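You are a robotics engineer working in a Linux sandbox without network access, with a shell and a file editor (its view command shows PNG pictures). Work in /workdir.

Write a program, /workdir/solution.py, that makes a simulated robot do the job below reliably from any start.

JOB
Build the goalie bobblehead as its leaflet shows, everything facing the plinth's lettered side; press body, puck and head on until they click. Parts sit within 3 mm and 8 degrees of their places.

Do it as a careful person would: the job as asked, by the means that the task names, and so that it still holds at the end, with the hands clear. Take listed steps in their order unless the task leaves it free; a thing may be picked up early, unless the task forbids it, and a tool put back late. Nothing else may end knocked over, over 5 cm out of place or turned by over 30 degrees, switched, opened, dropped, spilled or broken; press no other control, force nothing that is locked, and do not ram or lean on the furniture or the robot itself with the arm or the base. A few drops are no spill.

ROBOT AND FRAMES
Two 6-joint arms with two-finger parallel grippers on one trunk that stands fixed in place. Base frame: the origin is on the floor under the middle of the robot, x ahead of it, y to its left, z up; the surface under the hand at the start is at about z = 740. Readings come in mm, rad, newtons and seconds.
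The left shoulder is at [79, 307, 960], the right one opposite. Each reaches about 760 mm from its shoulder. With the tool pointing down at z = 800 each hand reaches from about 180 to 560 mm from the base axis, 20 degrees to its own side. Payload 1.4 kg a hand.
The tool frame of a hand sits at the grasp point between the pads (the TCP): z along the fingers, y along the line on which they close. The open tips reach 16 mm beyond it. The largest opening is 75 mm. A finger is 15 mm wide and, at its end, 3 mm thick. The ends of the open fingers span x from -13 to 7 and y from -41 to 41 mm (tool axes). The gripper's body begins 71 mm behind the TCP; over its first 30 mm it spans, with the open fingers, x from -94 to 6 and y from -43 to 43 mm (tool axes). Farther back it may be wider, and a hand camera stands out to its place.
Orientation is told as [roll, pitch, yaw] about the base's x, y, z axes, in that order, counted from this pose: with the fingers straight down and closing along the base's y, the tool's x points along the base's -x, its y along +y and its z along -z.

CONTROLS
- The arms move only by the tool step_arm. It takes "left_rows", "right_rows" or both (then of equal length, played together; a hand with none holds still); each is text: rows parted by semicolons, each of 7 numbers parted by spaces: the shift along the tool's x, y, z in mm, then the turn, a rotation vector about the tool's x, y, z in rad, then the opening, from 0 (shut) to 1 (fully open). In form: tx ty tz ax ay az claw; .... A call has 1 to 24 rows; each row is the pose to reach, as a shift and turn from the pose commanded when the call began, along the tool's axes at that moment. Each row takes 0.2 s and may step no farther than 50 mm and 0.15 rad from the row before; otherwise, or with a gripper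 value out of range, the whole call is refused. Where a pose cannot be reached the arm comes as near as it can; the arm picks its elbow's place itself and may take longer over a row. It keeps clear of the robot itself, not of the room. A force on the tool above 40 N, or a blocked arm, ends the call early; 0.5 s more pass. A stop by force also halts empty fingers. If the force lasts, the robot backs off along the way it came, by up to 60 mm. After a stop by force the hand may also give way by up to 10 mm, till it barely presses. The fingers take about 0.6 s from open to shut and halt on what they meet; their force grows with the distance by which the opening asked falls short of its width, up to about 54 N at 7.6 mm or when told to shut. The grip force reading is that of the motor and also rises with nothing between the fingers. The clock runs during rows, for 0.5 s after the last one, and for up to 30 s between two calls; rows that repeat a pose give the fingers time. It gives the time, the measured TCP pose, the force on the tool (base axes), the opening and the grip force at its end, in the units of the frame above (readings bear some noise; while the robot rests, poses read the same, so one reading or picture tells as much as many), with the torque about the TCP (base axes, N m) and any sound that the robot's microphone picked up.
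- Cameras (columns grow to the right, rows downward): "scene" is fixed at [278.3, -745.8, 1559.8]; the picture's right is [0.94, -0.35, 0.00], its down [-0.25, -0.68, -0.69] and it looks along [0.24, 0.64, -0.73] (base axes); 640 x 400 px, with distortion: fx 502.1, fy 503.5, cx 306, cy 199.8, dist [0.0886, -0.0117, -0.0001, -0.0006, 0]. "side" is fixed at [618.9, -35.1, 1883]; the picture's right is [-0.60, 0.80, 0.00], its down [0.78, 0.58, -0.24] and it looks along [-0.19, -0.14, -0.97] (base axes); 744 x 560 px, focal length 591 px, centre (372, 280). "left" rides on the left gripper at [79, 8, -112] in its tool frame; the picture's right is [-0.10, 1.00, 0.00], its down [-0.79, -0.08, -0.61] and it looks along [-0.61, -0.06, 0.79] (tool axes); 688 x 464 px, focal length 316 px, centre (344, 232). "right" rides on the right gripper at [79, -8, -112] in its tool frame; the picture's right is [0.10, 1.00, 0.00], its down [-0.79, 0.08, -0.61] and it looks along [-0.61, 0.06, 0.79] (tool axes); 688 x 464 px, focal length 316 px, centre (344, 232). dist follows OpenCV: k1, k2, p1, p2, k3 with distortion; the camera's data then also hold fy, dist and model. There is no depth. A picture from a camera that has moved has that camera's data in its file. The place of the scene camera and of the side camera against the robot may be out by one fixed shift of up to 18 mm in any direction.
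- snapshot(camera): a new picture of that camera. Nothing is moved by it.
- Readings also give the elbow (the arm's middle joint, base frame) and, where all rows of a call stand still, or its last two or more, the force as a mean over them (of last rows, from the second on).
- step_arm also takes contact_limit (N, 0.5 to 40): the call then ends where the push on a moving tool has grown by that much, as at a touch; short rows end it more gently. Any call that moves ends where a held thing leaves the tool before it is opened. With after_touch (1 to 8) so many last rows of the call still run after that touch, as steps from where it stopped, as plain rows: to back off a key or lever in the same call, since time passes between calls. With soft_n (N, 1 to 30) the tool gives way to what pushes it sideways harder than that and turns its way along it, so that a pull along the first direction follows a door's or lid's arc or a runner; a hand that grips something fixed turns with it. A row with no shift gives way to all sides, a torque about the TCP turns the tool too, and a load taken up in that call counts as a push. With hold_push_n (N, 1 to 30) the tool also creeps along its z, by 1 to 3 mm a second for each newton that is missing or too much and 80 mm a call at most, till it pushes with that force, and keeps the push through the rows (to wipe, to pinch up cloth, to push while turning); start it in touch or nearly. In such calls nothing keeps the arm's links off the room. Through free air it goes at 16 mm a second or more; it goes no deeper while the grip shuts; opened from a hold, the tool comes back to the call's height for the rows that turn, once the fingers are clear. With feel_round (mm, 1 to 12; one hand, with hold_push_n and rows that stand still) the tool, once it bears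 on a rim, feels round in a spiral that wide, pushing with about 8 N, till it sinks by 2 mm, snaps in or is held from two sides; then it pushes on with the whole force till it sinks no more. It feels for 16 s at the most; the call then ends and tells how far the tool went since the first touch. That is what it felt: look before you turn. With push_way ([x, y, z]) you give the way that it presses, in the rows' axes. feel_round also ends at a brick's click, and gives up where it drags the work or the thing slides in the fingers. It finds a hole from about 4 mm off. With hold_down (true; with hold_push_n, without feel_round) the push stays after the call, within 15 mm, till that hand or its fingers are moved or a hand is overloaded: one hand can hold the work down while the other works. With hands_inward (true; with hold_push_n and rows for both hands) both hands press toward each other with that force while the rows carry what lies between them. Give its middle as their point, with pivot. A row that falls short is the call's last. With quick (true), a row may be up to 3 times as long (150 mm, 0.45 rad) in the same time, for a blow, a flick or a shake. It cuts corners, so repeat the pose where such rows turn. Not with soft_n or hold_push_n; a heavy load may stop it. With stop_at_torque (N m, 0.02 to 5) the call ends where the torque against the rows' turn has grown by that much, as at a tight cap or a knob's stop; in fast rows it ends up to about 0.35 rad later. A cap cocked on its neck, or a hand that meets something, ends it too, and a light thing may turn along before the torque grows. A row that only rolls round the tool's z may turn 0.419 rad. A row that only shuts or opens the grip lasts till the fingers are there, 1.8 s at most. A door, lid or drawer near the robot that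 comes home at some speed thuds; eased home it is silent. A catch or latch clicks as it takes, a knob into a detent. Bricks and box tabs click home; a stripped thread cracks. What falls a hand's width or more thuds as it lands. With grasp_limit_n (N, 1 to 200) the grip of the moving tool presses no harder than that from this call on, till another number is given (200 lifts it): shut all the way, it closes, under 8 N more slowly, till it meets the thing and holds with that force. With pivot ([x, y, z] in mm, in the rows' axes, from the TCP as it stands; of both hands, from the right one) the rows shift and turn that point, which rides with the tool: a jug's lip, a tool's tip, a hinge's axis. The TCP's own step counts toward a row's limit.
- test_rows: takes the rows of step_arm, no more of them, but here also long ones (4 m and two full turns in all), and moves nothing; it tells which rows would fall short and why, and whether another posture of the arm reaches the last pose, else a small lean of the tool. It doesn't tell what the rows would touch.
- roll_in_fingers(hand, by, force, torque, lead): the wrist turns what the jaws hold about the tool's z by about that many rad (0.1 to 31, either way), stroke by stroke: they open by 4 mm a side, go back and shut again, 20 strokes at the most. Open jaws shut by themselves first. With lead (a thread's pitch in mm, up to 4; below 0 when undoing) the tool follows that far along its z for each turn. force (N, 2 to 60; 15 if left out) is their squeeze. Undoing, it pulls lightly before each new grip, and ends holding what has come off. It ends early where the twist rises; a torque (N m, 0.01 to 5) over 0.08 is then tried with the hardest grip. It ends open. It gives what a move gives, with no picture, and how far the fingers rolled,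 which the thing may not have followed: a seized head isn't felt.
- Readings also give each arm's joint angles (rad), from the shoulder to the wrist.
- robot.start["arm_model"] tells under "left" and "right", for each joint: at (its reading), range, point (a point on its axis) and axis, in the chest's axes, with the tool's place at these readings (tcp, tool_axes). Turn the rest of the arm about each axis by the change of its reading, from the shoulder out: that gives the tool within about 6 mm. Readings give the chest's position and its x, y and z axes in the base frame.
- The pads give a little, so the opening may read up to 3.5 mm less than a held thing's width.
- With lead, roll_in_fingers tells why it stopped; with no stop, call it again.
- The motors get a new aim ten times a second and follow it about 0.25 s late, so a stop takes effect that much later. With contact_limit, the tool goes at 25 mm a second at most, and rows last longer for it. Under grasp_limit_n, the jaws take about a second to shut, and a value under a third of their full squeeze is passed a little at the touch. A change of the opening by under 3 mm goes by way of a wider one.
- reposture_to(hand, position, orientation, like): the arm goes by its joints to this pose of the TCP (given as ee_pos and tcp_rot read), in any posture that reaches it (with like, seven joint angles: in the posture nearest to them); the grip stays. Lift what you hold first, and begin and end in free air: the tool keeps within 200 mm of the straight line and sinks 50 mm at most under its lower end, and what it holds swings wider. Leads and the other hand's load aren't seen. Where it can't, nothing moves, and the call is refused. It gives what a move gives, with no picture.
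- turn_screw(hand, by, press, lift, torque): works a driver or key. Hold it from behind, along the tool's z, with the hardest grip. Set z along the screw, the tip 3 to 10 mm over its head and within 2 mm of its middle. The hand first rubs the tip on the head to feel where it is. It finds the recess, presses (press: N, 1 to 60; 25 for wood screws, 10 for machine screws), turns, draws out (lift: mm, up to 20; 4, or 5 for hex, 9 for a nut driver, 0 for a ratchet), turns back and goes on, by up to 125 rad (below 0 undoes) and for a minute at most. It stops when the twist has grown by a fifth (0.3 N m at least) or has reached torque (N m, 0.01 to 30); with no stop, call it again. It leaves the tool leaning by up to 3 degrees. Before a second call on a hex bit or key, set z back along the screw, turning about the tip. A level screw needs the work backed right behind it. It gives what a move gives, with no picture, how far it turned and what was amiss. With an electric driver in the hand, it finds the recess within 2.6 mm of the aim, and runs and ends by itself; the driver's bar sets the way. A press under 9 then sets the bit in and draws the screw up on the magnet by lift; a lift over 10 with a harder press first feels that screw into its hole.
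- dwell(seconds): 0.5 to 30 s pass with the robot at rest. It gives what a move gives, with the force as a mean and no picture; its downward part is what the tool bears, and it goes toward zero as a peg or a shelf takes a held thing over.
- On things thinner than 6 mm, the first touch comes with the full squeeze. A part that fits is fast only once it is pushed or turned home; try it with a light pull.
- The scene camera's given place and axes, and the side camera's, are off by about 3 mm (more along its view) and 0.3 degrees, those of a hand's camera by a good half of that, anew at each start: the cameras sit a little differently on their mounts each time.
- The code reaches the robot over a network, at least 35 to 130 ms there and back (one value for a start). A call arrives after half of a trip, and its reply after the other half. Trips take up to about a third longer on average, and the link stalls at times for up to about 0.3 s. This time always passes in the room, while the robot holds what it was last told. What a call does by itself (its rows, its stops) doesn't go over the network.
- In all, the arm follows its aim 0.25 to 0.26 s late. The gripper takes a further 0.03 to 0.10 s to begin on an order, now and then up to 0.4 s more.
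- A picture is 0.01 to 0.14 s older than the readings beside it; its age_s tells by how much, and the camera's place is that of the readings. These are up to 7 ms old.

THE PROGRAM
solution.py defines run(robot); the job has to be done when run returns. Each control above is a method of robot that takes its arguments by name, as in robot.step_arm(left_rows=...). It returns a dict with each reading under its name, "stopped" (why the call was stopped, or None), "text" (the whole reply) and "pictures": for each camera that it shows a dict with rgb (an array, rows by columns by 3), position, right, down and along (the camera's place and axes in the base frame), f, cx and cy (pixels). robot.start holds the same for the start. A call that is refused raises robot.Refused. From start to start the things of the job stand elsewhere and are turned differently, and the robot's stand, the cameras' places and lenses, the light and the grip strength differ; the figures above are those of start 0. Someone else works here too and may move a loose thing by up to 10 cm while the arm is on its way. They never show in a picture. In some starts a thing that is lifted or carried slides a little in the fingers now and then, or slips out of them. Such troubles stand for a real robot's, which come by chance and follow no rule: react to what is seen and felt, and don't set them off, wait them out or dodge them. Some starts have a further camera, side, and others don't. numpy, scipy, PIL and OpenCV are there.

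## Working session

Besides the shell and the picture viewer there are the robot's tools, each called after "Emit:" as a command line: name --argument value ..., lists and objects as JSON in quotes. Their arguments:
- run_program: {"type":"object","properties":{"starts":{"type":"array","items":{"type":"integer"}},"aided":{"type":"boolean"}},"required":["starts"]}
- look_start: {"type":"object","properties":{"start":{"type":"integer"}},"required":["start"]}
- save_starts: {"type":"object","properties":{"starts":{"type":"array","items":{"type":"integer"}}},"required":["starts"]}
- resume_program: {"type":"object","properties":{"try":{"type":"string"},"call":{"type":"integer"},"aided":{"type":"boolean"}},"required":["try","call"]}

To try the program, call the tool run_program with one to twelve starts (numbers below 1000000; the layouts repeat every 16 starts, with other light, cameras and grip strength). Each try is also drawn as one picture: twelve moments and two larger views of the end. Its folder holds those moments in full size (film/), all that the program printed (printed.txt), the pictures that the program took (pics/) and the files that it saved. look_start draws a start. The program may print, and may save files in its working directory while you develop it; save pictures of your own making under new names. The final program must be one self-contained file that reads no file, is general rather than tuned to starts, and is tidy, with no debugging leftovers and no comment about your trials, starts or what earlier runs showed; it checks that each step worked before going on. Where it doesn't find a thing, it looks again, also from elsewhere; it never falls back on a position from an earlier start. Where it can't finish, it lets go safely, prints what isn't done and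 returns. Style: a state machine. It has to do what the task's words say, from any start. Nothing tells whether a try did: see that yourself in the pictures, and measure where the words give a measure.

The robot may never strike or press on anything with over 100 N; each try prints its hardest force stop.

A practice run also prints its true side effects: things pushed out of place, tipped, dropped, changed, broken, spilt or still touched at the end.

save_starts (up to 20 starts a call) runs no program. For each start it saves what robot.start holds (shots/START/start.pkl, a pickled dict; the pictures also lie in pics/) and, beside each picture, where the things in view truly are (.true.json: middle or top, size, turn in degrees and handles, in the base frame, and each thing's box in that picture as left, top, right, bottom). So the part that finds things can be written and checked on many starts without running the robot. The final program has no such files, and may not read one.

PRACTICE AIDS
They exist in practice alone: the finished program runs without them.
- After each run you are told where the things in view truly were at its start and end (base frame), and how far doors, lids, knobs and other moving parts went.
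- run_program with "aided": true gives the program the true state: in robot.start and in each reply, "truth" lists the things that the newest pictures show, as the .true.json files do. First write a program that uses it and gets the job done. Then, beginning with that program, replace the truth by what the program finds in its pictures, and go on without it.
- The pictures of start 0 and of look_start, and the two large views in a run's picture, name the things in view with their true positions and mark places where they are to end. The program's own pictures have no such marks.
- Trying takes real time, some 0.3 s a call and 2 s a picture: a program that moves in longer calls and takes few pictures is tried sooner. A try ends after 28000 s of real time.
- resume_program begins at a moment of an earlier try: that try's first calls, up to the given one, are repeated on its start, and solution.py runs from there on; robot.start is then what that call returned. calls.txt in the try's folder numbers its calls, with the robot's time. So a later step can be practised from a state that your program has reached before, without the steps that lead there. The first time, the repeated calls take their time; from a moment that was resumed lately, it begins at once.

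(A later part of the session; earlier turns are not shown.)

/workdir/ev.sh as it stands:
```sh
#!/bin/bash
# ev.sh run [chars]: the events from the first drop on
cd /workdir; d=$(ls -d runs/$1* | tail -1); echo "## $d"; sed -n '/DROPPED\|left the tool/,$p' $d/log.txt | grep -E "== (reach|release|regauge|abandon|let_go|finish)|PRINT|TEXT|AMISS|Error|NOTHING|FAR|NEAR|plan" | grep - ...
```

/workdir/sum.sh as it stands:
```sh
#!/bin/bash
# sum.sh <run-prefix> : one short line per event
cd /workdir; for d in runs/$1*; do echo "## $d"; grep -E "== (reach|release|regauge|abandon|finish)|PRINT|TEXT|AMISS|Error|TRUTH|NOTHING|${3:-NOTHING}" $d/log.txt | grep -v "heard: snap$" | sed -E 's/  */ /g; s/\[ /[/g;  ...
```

```bash
cd /workdir; for s in 2 9 13; do ./ev.sh 028_start${s} 3500; done; ./sum.sh 028_start9
```

```text
## runs/028_start2
[88] carry: DROPPED bd (carry)|[105] FAR 20 bd 0.85/3 (349,388,743) y128 d[0.0 1. 0.0] rival 0.5 (424,256,785) y-54 d[-0.2 -0.4 -0.8]|[108] NEAR 21 bd 0.70/1 (348,387,745) y-52 d[-0. -1. 0.] rival 0.5 (348,387,744) y128 d[0. 1. 0.]|[108] plan 6 bd 58|[108] plan 7 bd 57|[108] left bd to world (308,237 up-0.0) z51 p-1.5 c58|[117] reach: the bd is not seen|[121] NEAR 25 bd 0.89/1 (346,388,743) y128 d[-0.0 1. -0.0] rival 0.5 (346,389,744) y-52 d[0.0 -1. -0.0]|[121] plan 8 bd 65|[121] plan 9 bd 65|[121] left bd to world (352,8 up-0.0) z66 p-1.5 c65|[144] NEAR 31 bd 0.87/2 (317,45,743) y46 d[-0.0 1. -0.0]|[144] plan 10 bd 27|[144] plan 11 bd 27|[144] right bd to plinth z71 p1.1 c27|[147] TEXT right hand out of reach, approached as far as the arm can: row 18 (row 18: the arm would meet the robot's body; short by 4.0 mm a|[180] grasp: the bd is not in the fingers as it should be|[185] NEAR 36 bd 0.73/1 (331,38,744) y-132 d[-0.0 -1. -0.] rival 0.7 (331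,40,743) y48 d[-0.0 1. 0.0]|[185] plan 12 bd 25|[185] plan 13 bd 25|[185] right bd to world (334,372 up1.0) z86 p1.1 c25|[207] set_down: the bd is not seen|[207] == regauge w=70.9|[210] plan 14 bd None|[212] set_down: the bd is not seen|[212] == regauge w=70.9|[215] plan 15 bd None|[217] set_down: the bd is not seen|[217] == let_go w=70.9|[239] FAR 48 bd 0.89/2 (325,319,744) y-16 d[0.0 -1. 0.0] rival 0.9 (324,319,746) y164 d[-0.0 -1. -0.]|[243] NEAR 49 bd 0.85/2 (324,320,742) y-16 d[0.0 -1. -0.0]|[243] plan 16 bd 31|[243] plan 17 bd 31|[243] left bd to world (374,-52 up1.0) z86 p1.1 c31|[270] NEAR 55 bd 0.67/1 (360,-6,747) y14 d[-0.0 1. -0.0] rival 0.3 (344,-31,781) y12 d[0.0 0.5 -0.8]|[270] plan 18 bd 40|[270] plan 19 bd 40|[270] right bd to plinth z84 p1.2 c40|[287] reach: the right hand cannot reach its goal|[290] NEAR 58 bd 0.62/1 (329,40,745) y-166 d[0. -1. 0.0] rival 0.4 (416,204,763) y-136 d[0.0 -1. 0.]|[290] plan 20 bd 59|[290] plan 21 bd 57|[290] left bd to world (308,237 up-0.0) z51 p-1.5 c59|[307] reach: the bd is not seen|[311] NEAR 62 bd 0.69/1 (327,44,743) y14 d[-0.0 1. -0.] rival 0.4 (325,45,746) y-166 d[-0.0 -1. -0.]|[311] plan 22 bd 47|[311] plan 23 bd 47|[311] right bd to plinth z83 p1.3 c47|[385] bd misses [[0.2, 1.3, 0.6]]|[387] == finish w=75.0|[390] bd: put on, but not measured|

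## runs/028_start9
[48] grasp: DROPPED bd (lift)|[48] == regauge w=70.8|[86] bd misses [[0.7, 0.2, 1.4]]|[88] == finish w=75.1|[90] bd: put on, but not measured|

## runs/028_start13
[50] grasp: DROPPED bd (lift)|[66] FAR 12 bd 0.68/4 (551,-510,798) y-99 d[-0.0 0.3 -0.9] rival 0.3 (477,-345,757) y-116 d[-0.2 -0.9 -0.1]|[68] NEAR 13 bd 0.77/2 (560,-514,795) y-95 d[-0.0 0.4 -0.9]|[68] plan 3 bd 44|[68] plan 4 bd 14|[70] NEAR 14 body 0.70/2 (397,-154,808) y-34 d rival 0.4 (415,-118,782) y154 d[-0.0 -0.8 -0.5]|[70] right body to world (320,200 up1.0) z70 p0.5 c24|[93] plan 6 bd 14|[93] plan 7 bd 14|[93] right bd to plinth z50 p0.8 c14|[106] reach: the bd is not seen|[109] NEAR 24 bd 0.80/1 (580,-516,753) y-94 d[0. 0.9 0.2] rival 0.4 (518,-467,786) y-80 d[0.2 0.4 -0.8]|[109] plan 8 bd None|[109] plan 9 bd None|[109] choose: no grip brings the bd to its place|[126] plan 10 bd None|[126] plan 11 bd None|[126] choose: no grip brings the bd to its place|[143] plan 12 bd None|[143] plan 13 bd None|[143] choose: no grip brings the bd to its place|[160] plan 14 bd None|[160] plan 15 bd None|[160] choose: no grip brings the bd to its place|[177] plan 16 bd None|[177] plan 17 bd None|[177] choose: no grip brings the bd to its place|[194] plan 18 bd None|[194] plan 19 bd None|[194] choose: no grip brings the bd to its place|[194] == finish |

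## runs/028_start9
[22] right backdrop z52 p0.55 c13|[48] grasp: the right arm was stopped: DROPPED backdrop (lift)|[48] == regauge t=127/108 w=70.8|[86] backdrop misses [[0.7, 0.2, 1.4]]|[88] == finish t=198/134 w=75.1 backdrop put on, but not measured body not done stick not done puck not done head not done|
```

```bash
cd /workdir; cat dev/plan.py; cat dev/fall.py; cat src/h_room.py src/b_models.py
```

```text
exec(open('/workdir/dev/lib2.py').read())
def load_plan(run,n):
    d=sorted(glob.glob('/workdir/runs/%s*'%run))[-1]; vb,vg,name=pickle.load(open(d+'/plan%02d.pkl'%n,'rb'))
    b=Belief.__new__(Belief); b.__dict__.update(vb); g=Ground.__new__(Ground); g.__dict__.update(vg); return b,g,name
def why(b,g,name,k=8):
    P=Planner(b,g,[]); T=b.pose(name); print(name,T[:3,3],-T[2,:3],np.degrees(heading(T))); rows=[]
    for side in SIDES:
        room=Room(b,g,side,[name],parked=True); bare=Room(b,None,side,[name],parked=True)
        for grip in grips(name,bool(T[2,2]<.95)):
            e=P.effort(name,side,grip,T[None])[0]
            if np.isfinite(e):
                hands=list(T@grip.hand@grip.path[::-1]); Q=b.posture(side,np.array(hands+[shift(z=z)@hands[0] for z in(15,35)])); S=hand_spheres(grip.opening)
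                rows.append((room.clearance(Q,S).min(),bare.clearance(Q,S).min(),LINKAGE.margin(Q).min(),e,side,grip.hand[2,3],pitch_of(grip.hand),pitch_of(hands[0])))
    print(len(rows),'reachable')
    for r in sorted(rows,reverse=True)[:k]: print('gap %.1f (no ground %.1f) m%.2f e%.1f %s z%.0f p%.2f world p%.2f'%r)
if __name__=='__main__' and len(sys.argv)>2: why(*load_plan(sys.argv[1],int(sys.argv[2])))
exec(open('/workdir/dev/lib2.py').read())
# fall.py run part,part n : plans for parts that lie about
run,parts,count=sys.argv[1],sys.argv[2].split(','),int(sys.argv[3]); verbose=len(sys.argv)>4
b0,sights=load_survey(run); s=int(run.split('start')[1])%16; W=layout(s); rng=np.random.default_rng(1)
if s==0: W['plinth']=stand(605,-100,-np.pi/2)
for n,T in W.items(): b0.put(n,'world',T,doubt(1,1,.01,.01))
g=Ground(b0,cameras(b0,sights))
for k in SIDES: b0.arm_moved(k,PARK[k])
for n in parts:
    downs=DOWN[n]+[(0,0,1)]*(n=='puck')
    if n=='head': downs=[(0,0,1),(0,1,0),(0,-1,-.5),(1,0,-.5),(0,1,-.6),(1,1,1)]
    for down in downs:
        res=[]; t0=time.time()
        for trial in range(count):
            b=b0.moved(); todo=list(SEATS)
            while todo[0]!=n: m=todo.pop(0); b.put(m,SEATS[m].base,SEATS[m].pose,doubt(1,1,.01,.01))
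            others=b.scene('world',[m for m in b.things() if m!=n])
            while True:
                p=W[n][:3,3]+rng.random()*(W['plinth']-W[n])[:3,3]+rng.normal(size=3)*[40,40,0]; T=stand(*p[:2],rng.uniform(-3.14,3.14))@SHAPES[n].lying(down)
                c=cargo_spheres(SHAPES[n],T)
                if min(sh.distance(apply(inv(U),c[:,:3]),c[:,3]).min() for sh,U in others)>5: break
            b.put(n,'world',T,doubt(1,1,.01,.01)); out=[]
            for _ in range(7):
                P=Planner(b,g,[]); leg=P.leg(n); blk,sw=P.in_the_way(leg,n,[m for m in todo[1:] if m not in IN_REST])
                if blk: leg=P.leg(blk,vacate=sw) or leg
                if not leg: pickle.dump((vars(b),vars(g),n),open('/workdir/runs/%s/plan%02d.pkl'%(run,90+trial),'wb')); out.append('FAIL(%.0f,%.0f,y%.0f)'%(*b.middle(n)[:2],np.degrees(heading(b.pose(n))))); break
                H=leg.grip.hand; out.append('%s%s z%.0f p%.2f c%.0f'%(leg.part[:4]+' ' if leg.part!=n else '',leg.side[0],H[2,3],pitch_of(H),leg.cost) if verbose else leg.part[0])
                if leg.seat.depth: break
                T=leg.seat.pose
                if leg.part in IN_REST and T[2,2]>.9: T=T@inv(SHAPES[n].lying((0,.2,-1)))@shift(y=45)@SHAPES[n].lying((0,1,0)); out[-1]+='T'
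                if leg.part=='puck' and .1<abs(T[2,2])<.95: T=stand(*T[:2,3],heading(T))@SHAPES[n].lying((0,0,-1) if T[2,2]>0 else (0,np.sign(-T[2,1]),0)); out[-1]+='T'
                b.put(leg.part,'world',T,doubt(1,1,.01,.01))
            res.append(('>' if verbose else '').join(out))
        print(n,down,'%.0fs'%(time.time()-t0),' | '.join(res),flush=True)


# ---------------------------------------------------------------- keeping clear of things

PARK = {side: np.array([0.6 * sign, -0.35, 1.9, 1.2, 0, 0]) for side, sign in SIDES.items()}
OTHER = {'left': 'right', 'right': 'left'}
STAND = Shape(box(GREY, (0, 0, 860), (152, 425, 32)) + rod(GREY, (-30, 0, 890), (-30, 0, 1600), 40))


def front_edge(belief, views):
    """A frame on the table's near edge, with y toward the parts: the first strong line before them."""
    plinth, angles = belief.pose('plinth'), np.linspace(-0.22, 0.22, 23)
    nearest = min(belief.pose(name, 'plinth')[1, 3] for name in belief.things())
    offsets = np.arange(min(nearest, -100) - 70, -520, -5.0)
    lines = apply(plinth @ turn('z', angles)[:, None] @ shift(y=offsets), shift(x=np.arange(-400, 401, 16))[:, :3, 3])
    score = np.zeros((len(angles), len(offsets) - 4))
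    for view, camera in views:
        uv = view.project(apply(inv(camera), lines))
        rgb, seen = np.array([sample(view.rgb, each) for each in uv]), view.shows(uv)
        seen = seen[:, :-4] & seen[:, 4:]
        step = np.log((rgb[:, :-4] + 3) / (rgb[:, 4:] + 3)).clip(-0.4, 0.4) * seen[..., None]
        straight = np.linalg.norm((step[:, :, 1:] * step[:, :, :-1]).clip(0).sum(2), axis=-1)
        score += ndimage.maximum_filter(straight * (np.abs(step.sum(2)) / (np.abs(step).sum(2) + 1e-6)).max(-1) ** 4, (3, 5))
    first = np.argmax(score.max(0) > 0.4 * score.max())
    return plinth @ turn('z', angles[score[:, first:first + 8].max(1).argmax()]) @ shift(y=offsets[first + 2])


class Ground:
    """Where the table was seen bare. What hides it elsewhere is taken for an obstacle.

    Among the parts and near the robot such an obstacle is taken to be low; farther off it may be
    the leaflet, so there it rises steeply from its edge.
    """
    CELL, CORNER, CELLS = 10.0, np.array([0.0, -1000.0, TABLE]), (110, 200, 50)

    def __init__(self, belief, views):
        self.cells = self.CORNER + self.CELL * np.moveaxis(np.indices((*self.CELLS[:2], 1))[..., 0], 0, -1)
        bare, self.edge = np.zeros(self.CELLS[:2], bool), front_edge(belief, views)
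        for view, camera in views:
            uv = view.project(apply(inv(camera), self.cells))
            bare |= view.shows(uv) & (sample(blur(view.odds[..., -1], 1.2), uv) > 0.5)
        bare = ndimage.binary_erosion(ndimage.binary_closing(bare))
        scene = belief.scene('world', belief.things())
        for shape, T in scene:
            bare |= shape.distance(apply(inv(T), self.cells)) < 45 + 0.5 * shape.high[2]
        corners = np.vstack([apply(T, shape.corners) for shape, T in scene])[:, :2]
        ring = 300 * turn('z', np.arange(16) * np.pi / 8)[:, :2, 0]
        near = np.vstack([corners] + [belief.pose(side + ' foot')[:2, 3] + ring for side in SIDES])
        self.inside = Delaunay(near).find_simplex(self.cells[..., :2]) >= 0
        slope = 2.7 * self.CELL * ndimage.distance_transform_edt(~bare & ~self.inside)
        self.height = np.where(bare, -1, np.where(self.inside, 55, np.clip(slope, 55, 280)))
        self.height[self.cells[..., 0] < 170] = -1
        self.free = self.CELL * ndimage.distance_transform_edt(self.CELL * np.arange(self.CELLS[2]) > self.height[..., None])

    def distance(self, points):
        cells = np.moveaxis((points - self.CORNER) / self.CELL, -1, 0)
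        return ndimage.map_coordinates(self.free, cells, order=1, mode='nearest')

    def bare(self, places):
        cells = np.clip((places - self.CORNER[:2]) / self.CELL + 0.5, 0, np.array(self.CELLS[:2]) - 1).astype(int)
        return self.height[cells[..., 0], cells[..., 1]] < 0

    def room(self, spots, scene):
        """How far places on the table are from obstacles, from these things and from the edge."""
        return np.min([self.distance(spots), apply(inv(self.edge), spots)[:, 1] - 20]
                      + [shape.distance(apply(inv(T), spots)) for shape, T in scene], axis=0)

    def spots(self, scene):
        """Places on the table with room around them to set a part down."""
        spots = self.cells[::4, ::4][self.inside[::4, ::4]]
        return spots[(self.room(spots, scene) > 62) & (spots[:, 0] > 280)]


def cargo_spheres(shape, T):
    """Spheres that fill a part's bounding box."""
    counts = np.ceil((shape.high - shape.low) / 16).astype(int)
    cell = (shape.high - shape.low) / counts
    centres = apply(T, shape.low + cell * (np.array(list(np.ndindex(*counts))) + 0.5))
    return np.c_[centres, np.full(len(centres), 0.4 * np.linalg.norm(cell))]


class Room:
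    """All that one arm has to keep clear of."""
    LEVERS = np.array([500, 500, 400, 250, 200, 100])

    def __init__(self, belief, ground, side, ignored=(), parked=False):
        self.belief, self.ground, self.side = belief, ground, side
        self.scene = belief.scene('world', [name for name in belief.things() if name not in ignored])
        centres, radii = belief.spheres(OTHER[side], (PARK if parked else belief.joints)[OTHER[side]], hand_spheres(WIDEST))
        self.other = centres[radii > 12], radii[radii > 12] + 20

    def clearance(self, q, hand):
        """The least gap at each posture.

        The fingertips may come down to the table; the rest of the hand counts as bigger the farther it is from them.
        """
        hand = hand + np.c_[0 * hand[:, :3], 0.04 * np.linalg.norm(hand[:, :3], axis=1)]
        centres, radii = self.belief.spheres(self.side, q, hand)
        gaps = [centres[..., 2] - TABLE - radii + 3 * (radii < 4), STAND.distance(centres, radii)]
        gaps += [shape.distance(apply(inv(T), centres), radii) for shape, T in self.scene]
        if self.ground:
            gaps.append(self.ground.distance(centres) - radii)
        big = centres[:, radii > 12]
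        apart = (cdist(big.reshape(-1, 3), self.other[0]) - self.other[1]).min(1).reshape(len(big), -1)
        return np.minimum(np.min(gaps, axis=(0, 2)), (apart - radii[radii > 12]).min(1))

    def sight(self, hands, target):
        """How far the camera's line of sight to a point keeps from all that, for each pose of the hand."""
        eyes = (hands @ self.belief.local[self.side + ' camera'])[..., None, :3, 3]
        line = target + np.linspace(0.2, 0.9, 20)[:, None] * (eyes - target)
        gaps = [shape.distance(apply(inv(T), line)) for shape, T in self.scene]
        gaps.append((cdist(line.reshape(-1, 3), self.other[0]) - self.other[1] + 20).min(1).reshape(line.shape[:-1]))
        return np.min(gaps, axis=(0, -1))

    def route(self, start, goal, hand, laden):
        """Postures from start to goal, by way of raised ones where that keeps clearer.

        A load goes low and over the bare table, where a fall would do least harm.
        """
        ends = self.clearance(np.array([start, goal]), hand)

        def raised(q):
            T = LINKAGE.forward(q)
            inward = -unit(T[:3, 3] * [1, 1, 0])
            Q = LINKAGE.inverse(np.array([shift(*(UP * up + inward * back)) @ T
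                                          for up in (0, 25, 60, 110, 180) for back in (0, 60, 140)][1:]))
            return [q, *Q[LINKAGE.margin(Q) > 0.02], np.r_[q[0], PARK[self.side][1:]]]

        def length(a, b):
            return np.linalg.norm((b - a) * self.LEVERS)

        def cost(a, b, least):
            q = np.linspace(a, b, int(length(a, b) / 18) + 2)
            gap, hands = self.clearance(q, hand), self.belief.pose(self.side + ' foot') @ LINKAGE.forward(q)
            height = apply(hands, hand[:, :3])[..., 2].min(1) - TABLE
            risk = 8 * np.clip(1 - height / (55 if laden else 150), 0, 1)
            if laden:
                below = hands[:, :3, 3] * [1, 1, 0] + TABLE * UP
                risk += height / 40 + 4 * np.clip(1 - self.ground.room(below, self.scene) / 70, 0, 2)
            return length(a, b) * np.mean(1 + np.maximum(0, 35 - gap) ** 2 / 60 + risk) + 1e5 * max(0, least - gap.min())

        least = np.minimum(ends - 2, 8)
        firsts = [(cost(start, a, least[0]), a) for a in raised(start)]
        lasts = [(cost(b, goal, least[1]), b) for b in raised(goal)]
        best, way = 4e4, None
        for (first, a), (last, b) in sorted(itertools.product(firsts, lasts),
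                                            key=lambda pair: pair[0][0] + pair[1][0] + length(pair[0][1], pair[1][1])):
            if first + last + length(a, b) >= best:
                break
            total = first + last + cost(a, b, least.min())
            if total < best:
                best, way = total, [*np.linspace(start, a, 8)[1:], *np.linspace(a, b, 16)[1:], *np.linspace(b, goal, 8)[1:]]
        if way is None:
            raise Trouble(f'the {self.side} arm finds no clear way')
        return way


# ---------------------------------------------------------------- the kit

def slot(x, y, z, half_length, half_width):
    return box(HOLE, (x, y, z), (half_length, half_width, 0.02))


def body_solids():
    solids = (box(GREY, (0, 0, 4.6), (20, 12, 4.6)) + ball(BLACK, (0, 0, 49.8), (19, 12.5, 10.6))
              + ball(PURPLE, (0, 0, 69.1), (19.5, 13.5, 24.7)) + ball(WHITE, (0, -14, 65.8), (4.4, 0.3, 3.6))
              + box(WHITE, (-21.2, -17.9, 57.6), (6.9, 2.4, 9.7)) + ball(ORANGE, (22, -16, 59.8), (9, 6.3, 10.1))
              + ball(BLACK, (0, 0, 90.1), (8.8, 8.8, 3.1)) + rod(STEEL, (0, 0, 92), (0, 0, 126), 4)
              + rod(WHITE, (0, 0, 126.4), (0, 0, 135.6), 4.4))
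    for s in (-1, 1):
        elbow = (22.9 * s, -2.2, 65.9)
        solids += (box(WHITE, (10.5 * s, -1, 28.1), (6.9, 7.8, 18.9)) + ball(GREEN, (16.1 * s, 0, 80.9), (8.3, 8.3, 9))
                   + rod(PURPLE, (18.6 * s, 0, 78.8), elbow, 6.4) + ball(PURPLE, elbow, 6.4)
                   + rod(PURPLE, elbow, (21.3 * s, -14.1, 58.4), 5.5)
                   + ball(WHITE, (5.8 * s, -14, 69.8), (1.8, 0.3, 2.3)) + ball(WHITE, (2.2 * s, -14, 73.2), (1.8, 0.3, 2.3)))
        for z in (19, 28, 37):
            solids += box(GREEN, (10.5 * s, -1, z), (8.1, 9, 0.8))
    return solids


def head_solids():
    solids = (rod(BLACK, (0, 0, 0), (0, 0, 6.1), 13.9) + ball(WHITE, (0, 0, 29.9), (21, 20.2, 25))
              + ball(WHITE, (0, -17.2, 17.9), (10.5, 10.9, 9)) + ball(BLACK, (0, -27.1, 20.5), (4.6, 2.8, 2.5))
              + ball(PURPLE, (0, 1.2, 44.8), (23.6, 26.3, 18.1)) + ball(PURPLE, (0, 4.7, 39.5), (22.8, 22.5, 13.8))
              + rod(PURPLE, (0, 3.4, 22.9), (0, 3.4, 41.2), 19.7))
    for s in (-1, 1):
        solids += (ball(WHITE, (21.1 * s, -0.6, 57.2), (8.5, 3.7, 8.6)) + ball(WHITE, (6.9 * s, -4, 18.4), 14.4)
                   + ball(BLACK, (8.5 * s, -18.6, 30.3), 1.8) + ball(PURPLE, (22.4 * s, -3.7, 37), (1.4, 5.8, 5.3)))
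    stripe = [(0, 0.2 - 28.1 * np.cos(a), 42.1 + 21.2 * np.sin(a)) for a in np.radians(np.linspace(22, 178, 9))]
    for a, b in zip(stripe, stripe[1:]):
        solids += rod(GREEN, a, b, 1.1)
    return solids


SHAPES = {name: Shape(solids) for name, solids in {
    'plinth': (box(GLOSS, (0, 0, 10.35), (47.95, 43, 7.65)) + slot(0, 34, 18, 37.45, 2.9) + slot(0, 0, 18, 21.2, 13.05)
               + slot(-6, -31, 18, 21.35, 3.1) + rod(STEEL, (33, -29, 18), (33, -29, 24), 1.35)),
    'rest': box(WOOD, (0, 0, 8), (100, 25, 8)) + slot(47.5, 0, 16, 37, 2.5) + slot(-50.5, 0, 16, 21, 2.5),
    'backdrop': (box(GREY, (0, 0, 45), (35.55, 2, 44.55)) + box(PURPLE, (0, -2, 37.7), (35.3, 0.02, 32.7))
                 + box(GREEN, (0, -2, 79.95), (35.5, 0.02, 9.55))),
    'body': body_solids(),
    'stick': (box(BLACK, (0, 0, 6.17), (20, 2, 6.17)) + box(WOOD, (-23.65, 0, 46.15), (2.4, 1.85, 33.8), -0.163)
              + box(WOOD, (-16.4, 0, 28.8), (3.25, 1.85, 16.45), -0.238)
              + box(WOOD, (-24, 0, 62.6), (1.5, 1.85, 17.35), -0.198)),
    'puck': rod(BLACK, (0, 0, 0), (0, 0, 10), 8.9),
    'head': head_solids()}.items()}

# The thin light lines of the net that is printed on the backdrop, as pairs of ends.
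NET = np.array([[(x, -2, 6), (x, -2, 66)] for x in 7.79 * np.arange(-3.5, 4)]
               + [[(-34, -2, z), (34, -2, z)] for z in 10.7 + 8 * np.arange(8)])

# A seat: what a part goes on, where it ends, how far it slides in, and whether it clicks.
Seat = namedtuple('Seat', 'base pose depth clicks')
IN_REST = {'backdrop': Seat('rest', shift(47.5, 0, 6), 10, False),
           'stick': Seat('rest', shift(-50.5, 0, 7), 9, False)}
SEATS = {'backdrop': Seat('plinth', shift(0, 34, 6), 12, False),    # in the leaflet's order
         'body': Seat('plinth', shift(0, 0, 11), 7, True),
         'stick': Seat('plinth', shift(-6, -31, 9), 9, False),
         'puck': Seat('plinth', shift(33, -29, 18), 6, True),
         'head': Seat('body', shift(0, 0, 100.5), 35.5, True)}

# The point by which a thing is looked for: its middle, the backdrop's for the rest, the blade's for the stick.
MARKS = {name: shape.middle for name, shape in SHAPES.items()}
MARKS.update(rest=np.array([47.5, 0, 30]), stick=np.array([0, 0, 6.0]))

# The directions of a part that may point down when it has fallen.
DOWN = {'backdrop': [(0, 1, 0), (0, -1, 0), (0, 0, -1)],
        'stick': [(0, 1, 0), (0, -1, 0), (0, 0, -1)],
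        'puck': [(0, 1, 0)],
        'body': [(0, 1, 0), (0, -1, -0.25), (1, 0.3, -0.2), (-1, 0.3, -0.2), (1, -0.6, -0.3), (-1, -0.6, -0.3)],
        'head': [way for way in itertools.product((-1, 0, 1), repeat=3) if any(way)]}
```

View /workdir/runs/028_start13/film.png

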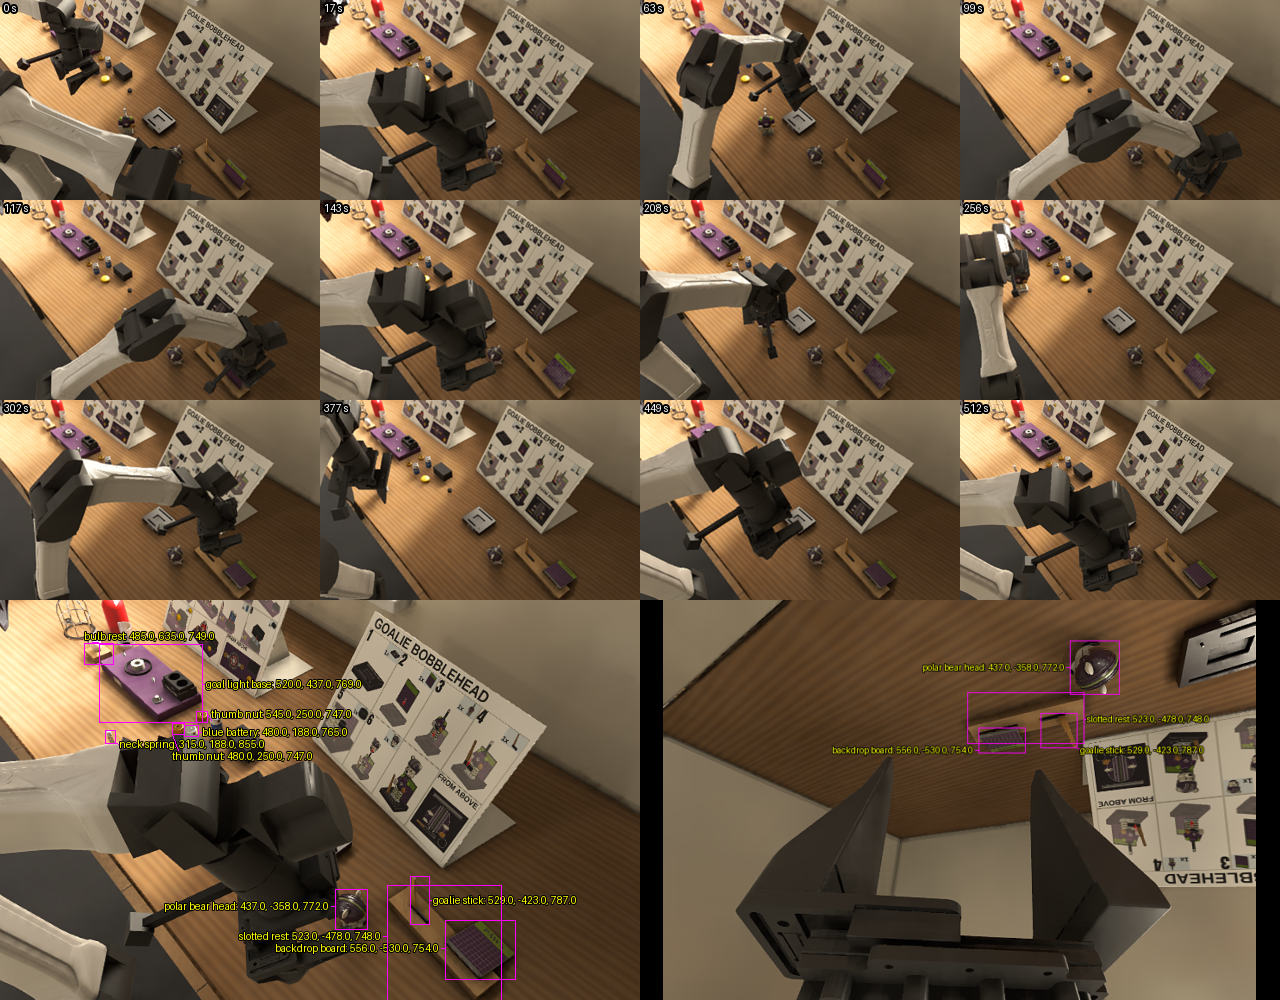

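```bash
cd /workdir; python3 dev/plan.py 028_start13 8; cat src/e_kin.py | head -100
```

```text
backdrop [ 536.65 -513.19  765.26] [0.   0.96 0.27] -94.10190391377594
9 reachable
gap 5.3 (no ground 5.3) m0.40 e2.9 right z55 p2.30 world p0.45
gap 4.7 (no ground 4.7) m0.57 e1.5 right z40 p2.30 world p0.45
gap 4.5 (no ground 4.5) m0.80 e1.3 right z53 p2.45 world p0.60
gap 3.8 (no ground 3.8) m1.07 e1.6 right z52 p2.60 world p0.75
gap 2.8 (no ground 2.8) m0.91 e1.1 right z38 p2.45 world p0.60
gap 2.5 (no ground 2.5) m0.98 e1.9 right z51 p2.75 world p0.90
gap 0.8 (no ground 0.8) m1.08 e1.3 right z37 p2.60 world p0.75
gap -1.6 (no ground -1.6) m0.91 e1.7 right z36 p2.75 world p0.90


# ---------------------------------------------------------------- the arms' build

def beads(a, b, first, last=None):
    """A row of overlapping spheres (x, y, z, radius) whose radius runs from first to last."""
    a, b = np.r_[a, first], np.r_[b, last or first]
    spheres, t = [b], 0.0
    while t < 1:
        spheres.append(a + t * (b - a))
        t += max(1.2 * spheres[-1][3], 3.0) / np.linalg.norm(b[:3] - a[:3])
    return np.array(spheres)


WIDEST = 75.0
FINGER = np.vstack([
    beads((5, 1.5, 14.5), (-7, 14, -58), 1.5, 13.5), beads((2, 1.5, 14.5), (-30, 14, -58), 1.5, 13.5),
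    beads((-8, 2.5, 3), (-55, 14, -58), 2.5, 13.5), beads((-1, 1.5, 14.5), (-52, 7, -35), 1.5, 6),
    beads((-52, 7, -38), (-86, 10, -52), 7, 8), beads((-7, 14, -58), (-81, 14, -58), 13.5)])
PALM = np.vstack(
    [beads((x, -30, -71), (x, 30, -71), 14) for x in (-7, -25, -44, -63, -81)]
    + [beads((-45, 0, -105), (-45, 0, -175), 33), beads((-15, 0, -125), (80, 0, -125), 9),
       beads((85, -8, -122), (85, 8, -122), 17)])
UPPER_ARM, FOREARM = beads((0, 0, 140), (0, 0, 264), 52), beads((0, 0, 40), (0, 0, 252), 54)
WRIST = beads((-60, 0, 30), (-60, 0, 74), 45)


def hand_spheres(opening):
    finger = FINGER + [0, opening / 2, 0, 0]
    return np.vstack([finger, finger * [1, -1, 1, 1], PALM])


class Linkage:
    """An arm's kinematics from its foot on. Joints: azimuth, shoulder, elbow, wrist pitch, wrist yaw, roll."""
    SHOULDER, UPPER, FORE, CRANK, WRIST, OFFSET, TOOL = 20.0, 264.0, 252.24, 0.24017, 74.0, 44.0, 166.3
    AXES = (2, 1, 1, 1, 0, 2)
    LOW = np.array([-2.0, -1.0, 0.36, -1.53, -1.35, -2.05])
    HIGH = np.array([2.0, 2.05, 2.85, 1.53, 1.35, 2.05])
    GIVE = np.array([0, 0.7, 0.8, 9.5, 20, 0]) * 1.2e-5    # under the hand's weight, per mm of its lever

    def frames(self, q):
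        """The frames of the six joints and of the tool."""
        q = np.moveaxis(np.asarray(q, float), -1, 0)
        chain = [turn('z', q[0]),
                 shift(x=self.SHOULDER) @ turn('y', q[1]),
                 shift(z=self.UPPER) @ turn('y', q[2] - self.CRANK),
                 shift(z=self.FORE) @ turn('y', q[3] + self.CRANK),
                 shift(z=self.WRIST) @ turn('x', q[4]),
                 turn('z', q[5]),
                 shift(self.OFFSET, 0, self.TOOL)]
        return list(itertools.accumulate(chain, np.matmul))

    def forward(self, q):
        return self.frames(q)[-1]

    def jacobian(self, q):
        """The tool's motion, in its own axes, for a turn of each joint."""
        frames = self.frames(q)
        back = inv(frames[-1])
        return np.array([adjoint(back @ T)[:, 3 + axis] for T, axis in zip(frames, self.AXES)]).T

    def inverse(self, T):
        wrist = (T @ [-self.OFFSET, 0, -self.TOOL, 1])[..., :3]
        azimuth = np.arctan2(wrist[..., 1], wrist[..., 0])
        R = turn('z', -azimuth) @ T
        pitch = np.arctan2(R[..., 0, 2], R[..., 2, 2]) % (2 * np.pi)
        out = np.hypot(wrist[..., 0], wrist[..., 1]) - self.SHOULDER - self.WRIST * np.sin(pitch)
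        rise = wrist[..., 2] - self.WRIST * np.cos(pitch)
        cosine = (out ** 2 + rise ** 2 - self.UPPER ** 2 - self.FORE ** 2) / (2 * self.UPPER * self.FORE)
        bend = np.arccos(np.clip(cosine, -1, 1))
        shoulder = np.arctan2(out, rise) - np.arctan2(self.FORE * np.sin(bend), self.UPPER + self.FORE * np.cos(bend))
        elbow = bend + self.CRANK
        return np.stack([azimuth, shoulder, elbow, pitch - shoulder - elbow,
                         -np.arcsin(np.clip(R[..., 1, 2], -1, 1)), np.arctan2(R[..., 1, 0], R[..., 1, 1])], -1)

    def margin(self, q):
        """How far postures keep from the joints' limits; it is negative for a pose that is out of reach."""
        return np.minimum(q - self.LOW, self.HIGH - q).min(-1)

    def sag(self, q):
        frames = self.frames(q)
        middle = (frames[-1] @ [-self.OFFSET, 0, -110, 1])[..., :3]
        levers = [np.cross(middle - T[..., :3, 3], T[..., :3, axis])[..., 2] for T, axis in zip(frames, self.AXES)]
        return self.GIVE * np.stack(levers, -1)

    def spheres(self, q, hand):
        """Centres (postures x spheres x 3) and radii of spheres that fill the arm and the hand."""
        frames = self.frames(q)
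        parts = ((frames[1], UPPER_ARM), (frames[2], FOREARM), (frames[3], WRIST), (frames[6], hand))
        return (np.concatenate([apply(T, s[:, :3]) for T, s in parts], -2),
                np.concatenate([s[:, 3] for _, s in parts]))


LINKAGE = Linkage()
```

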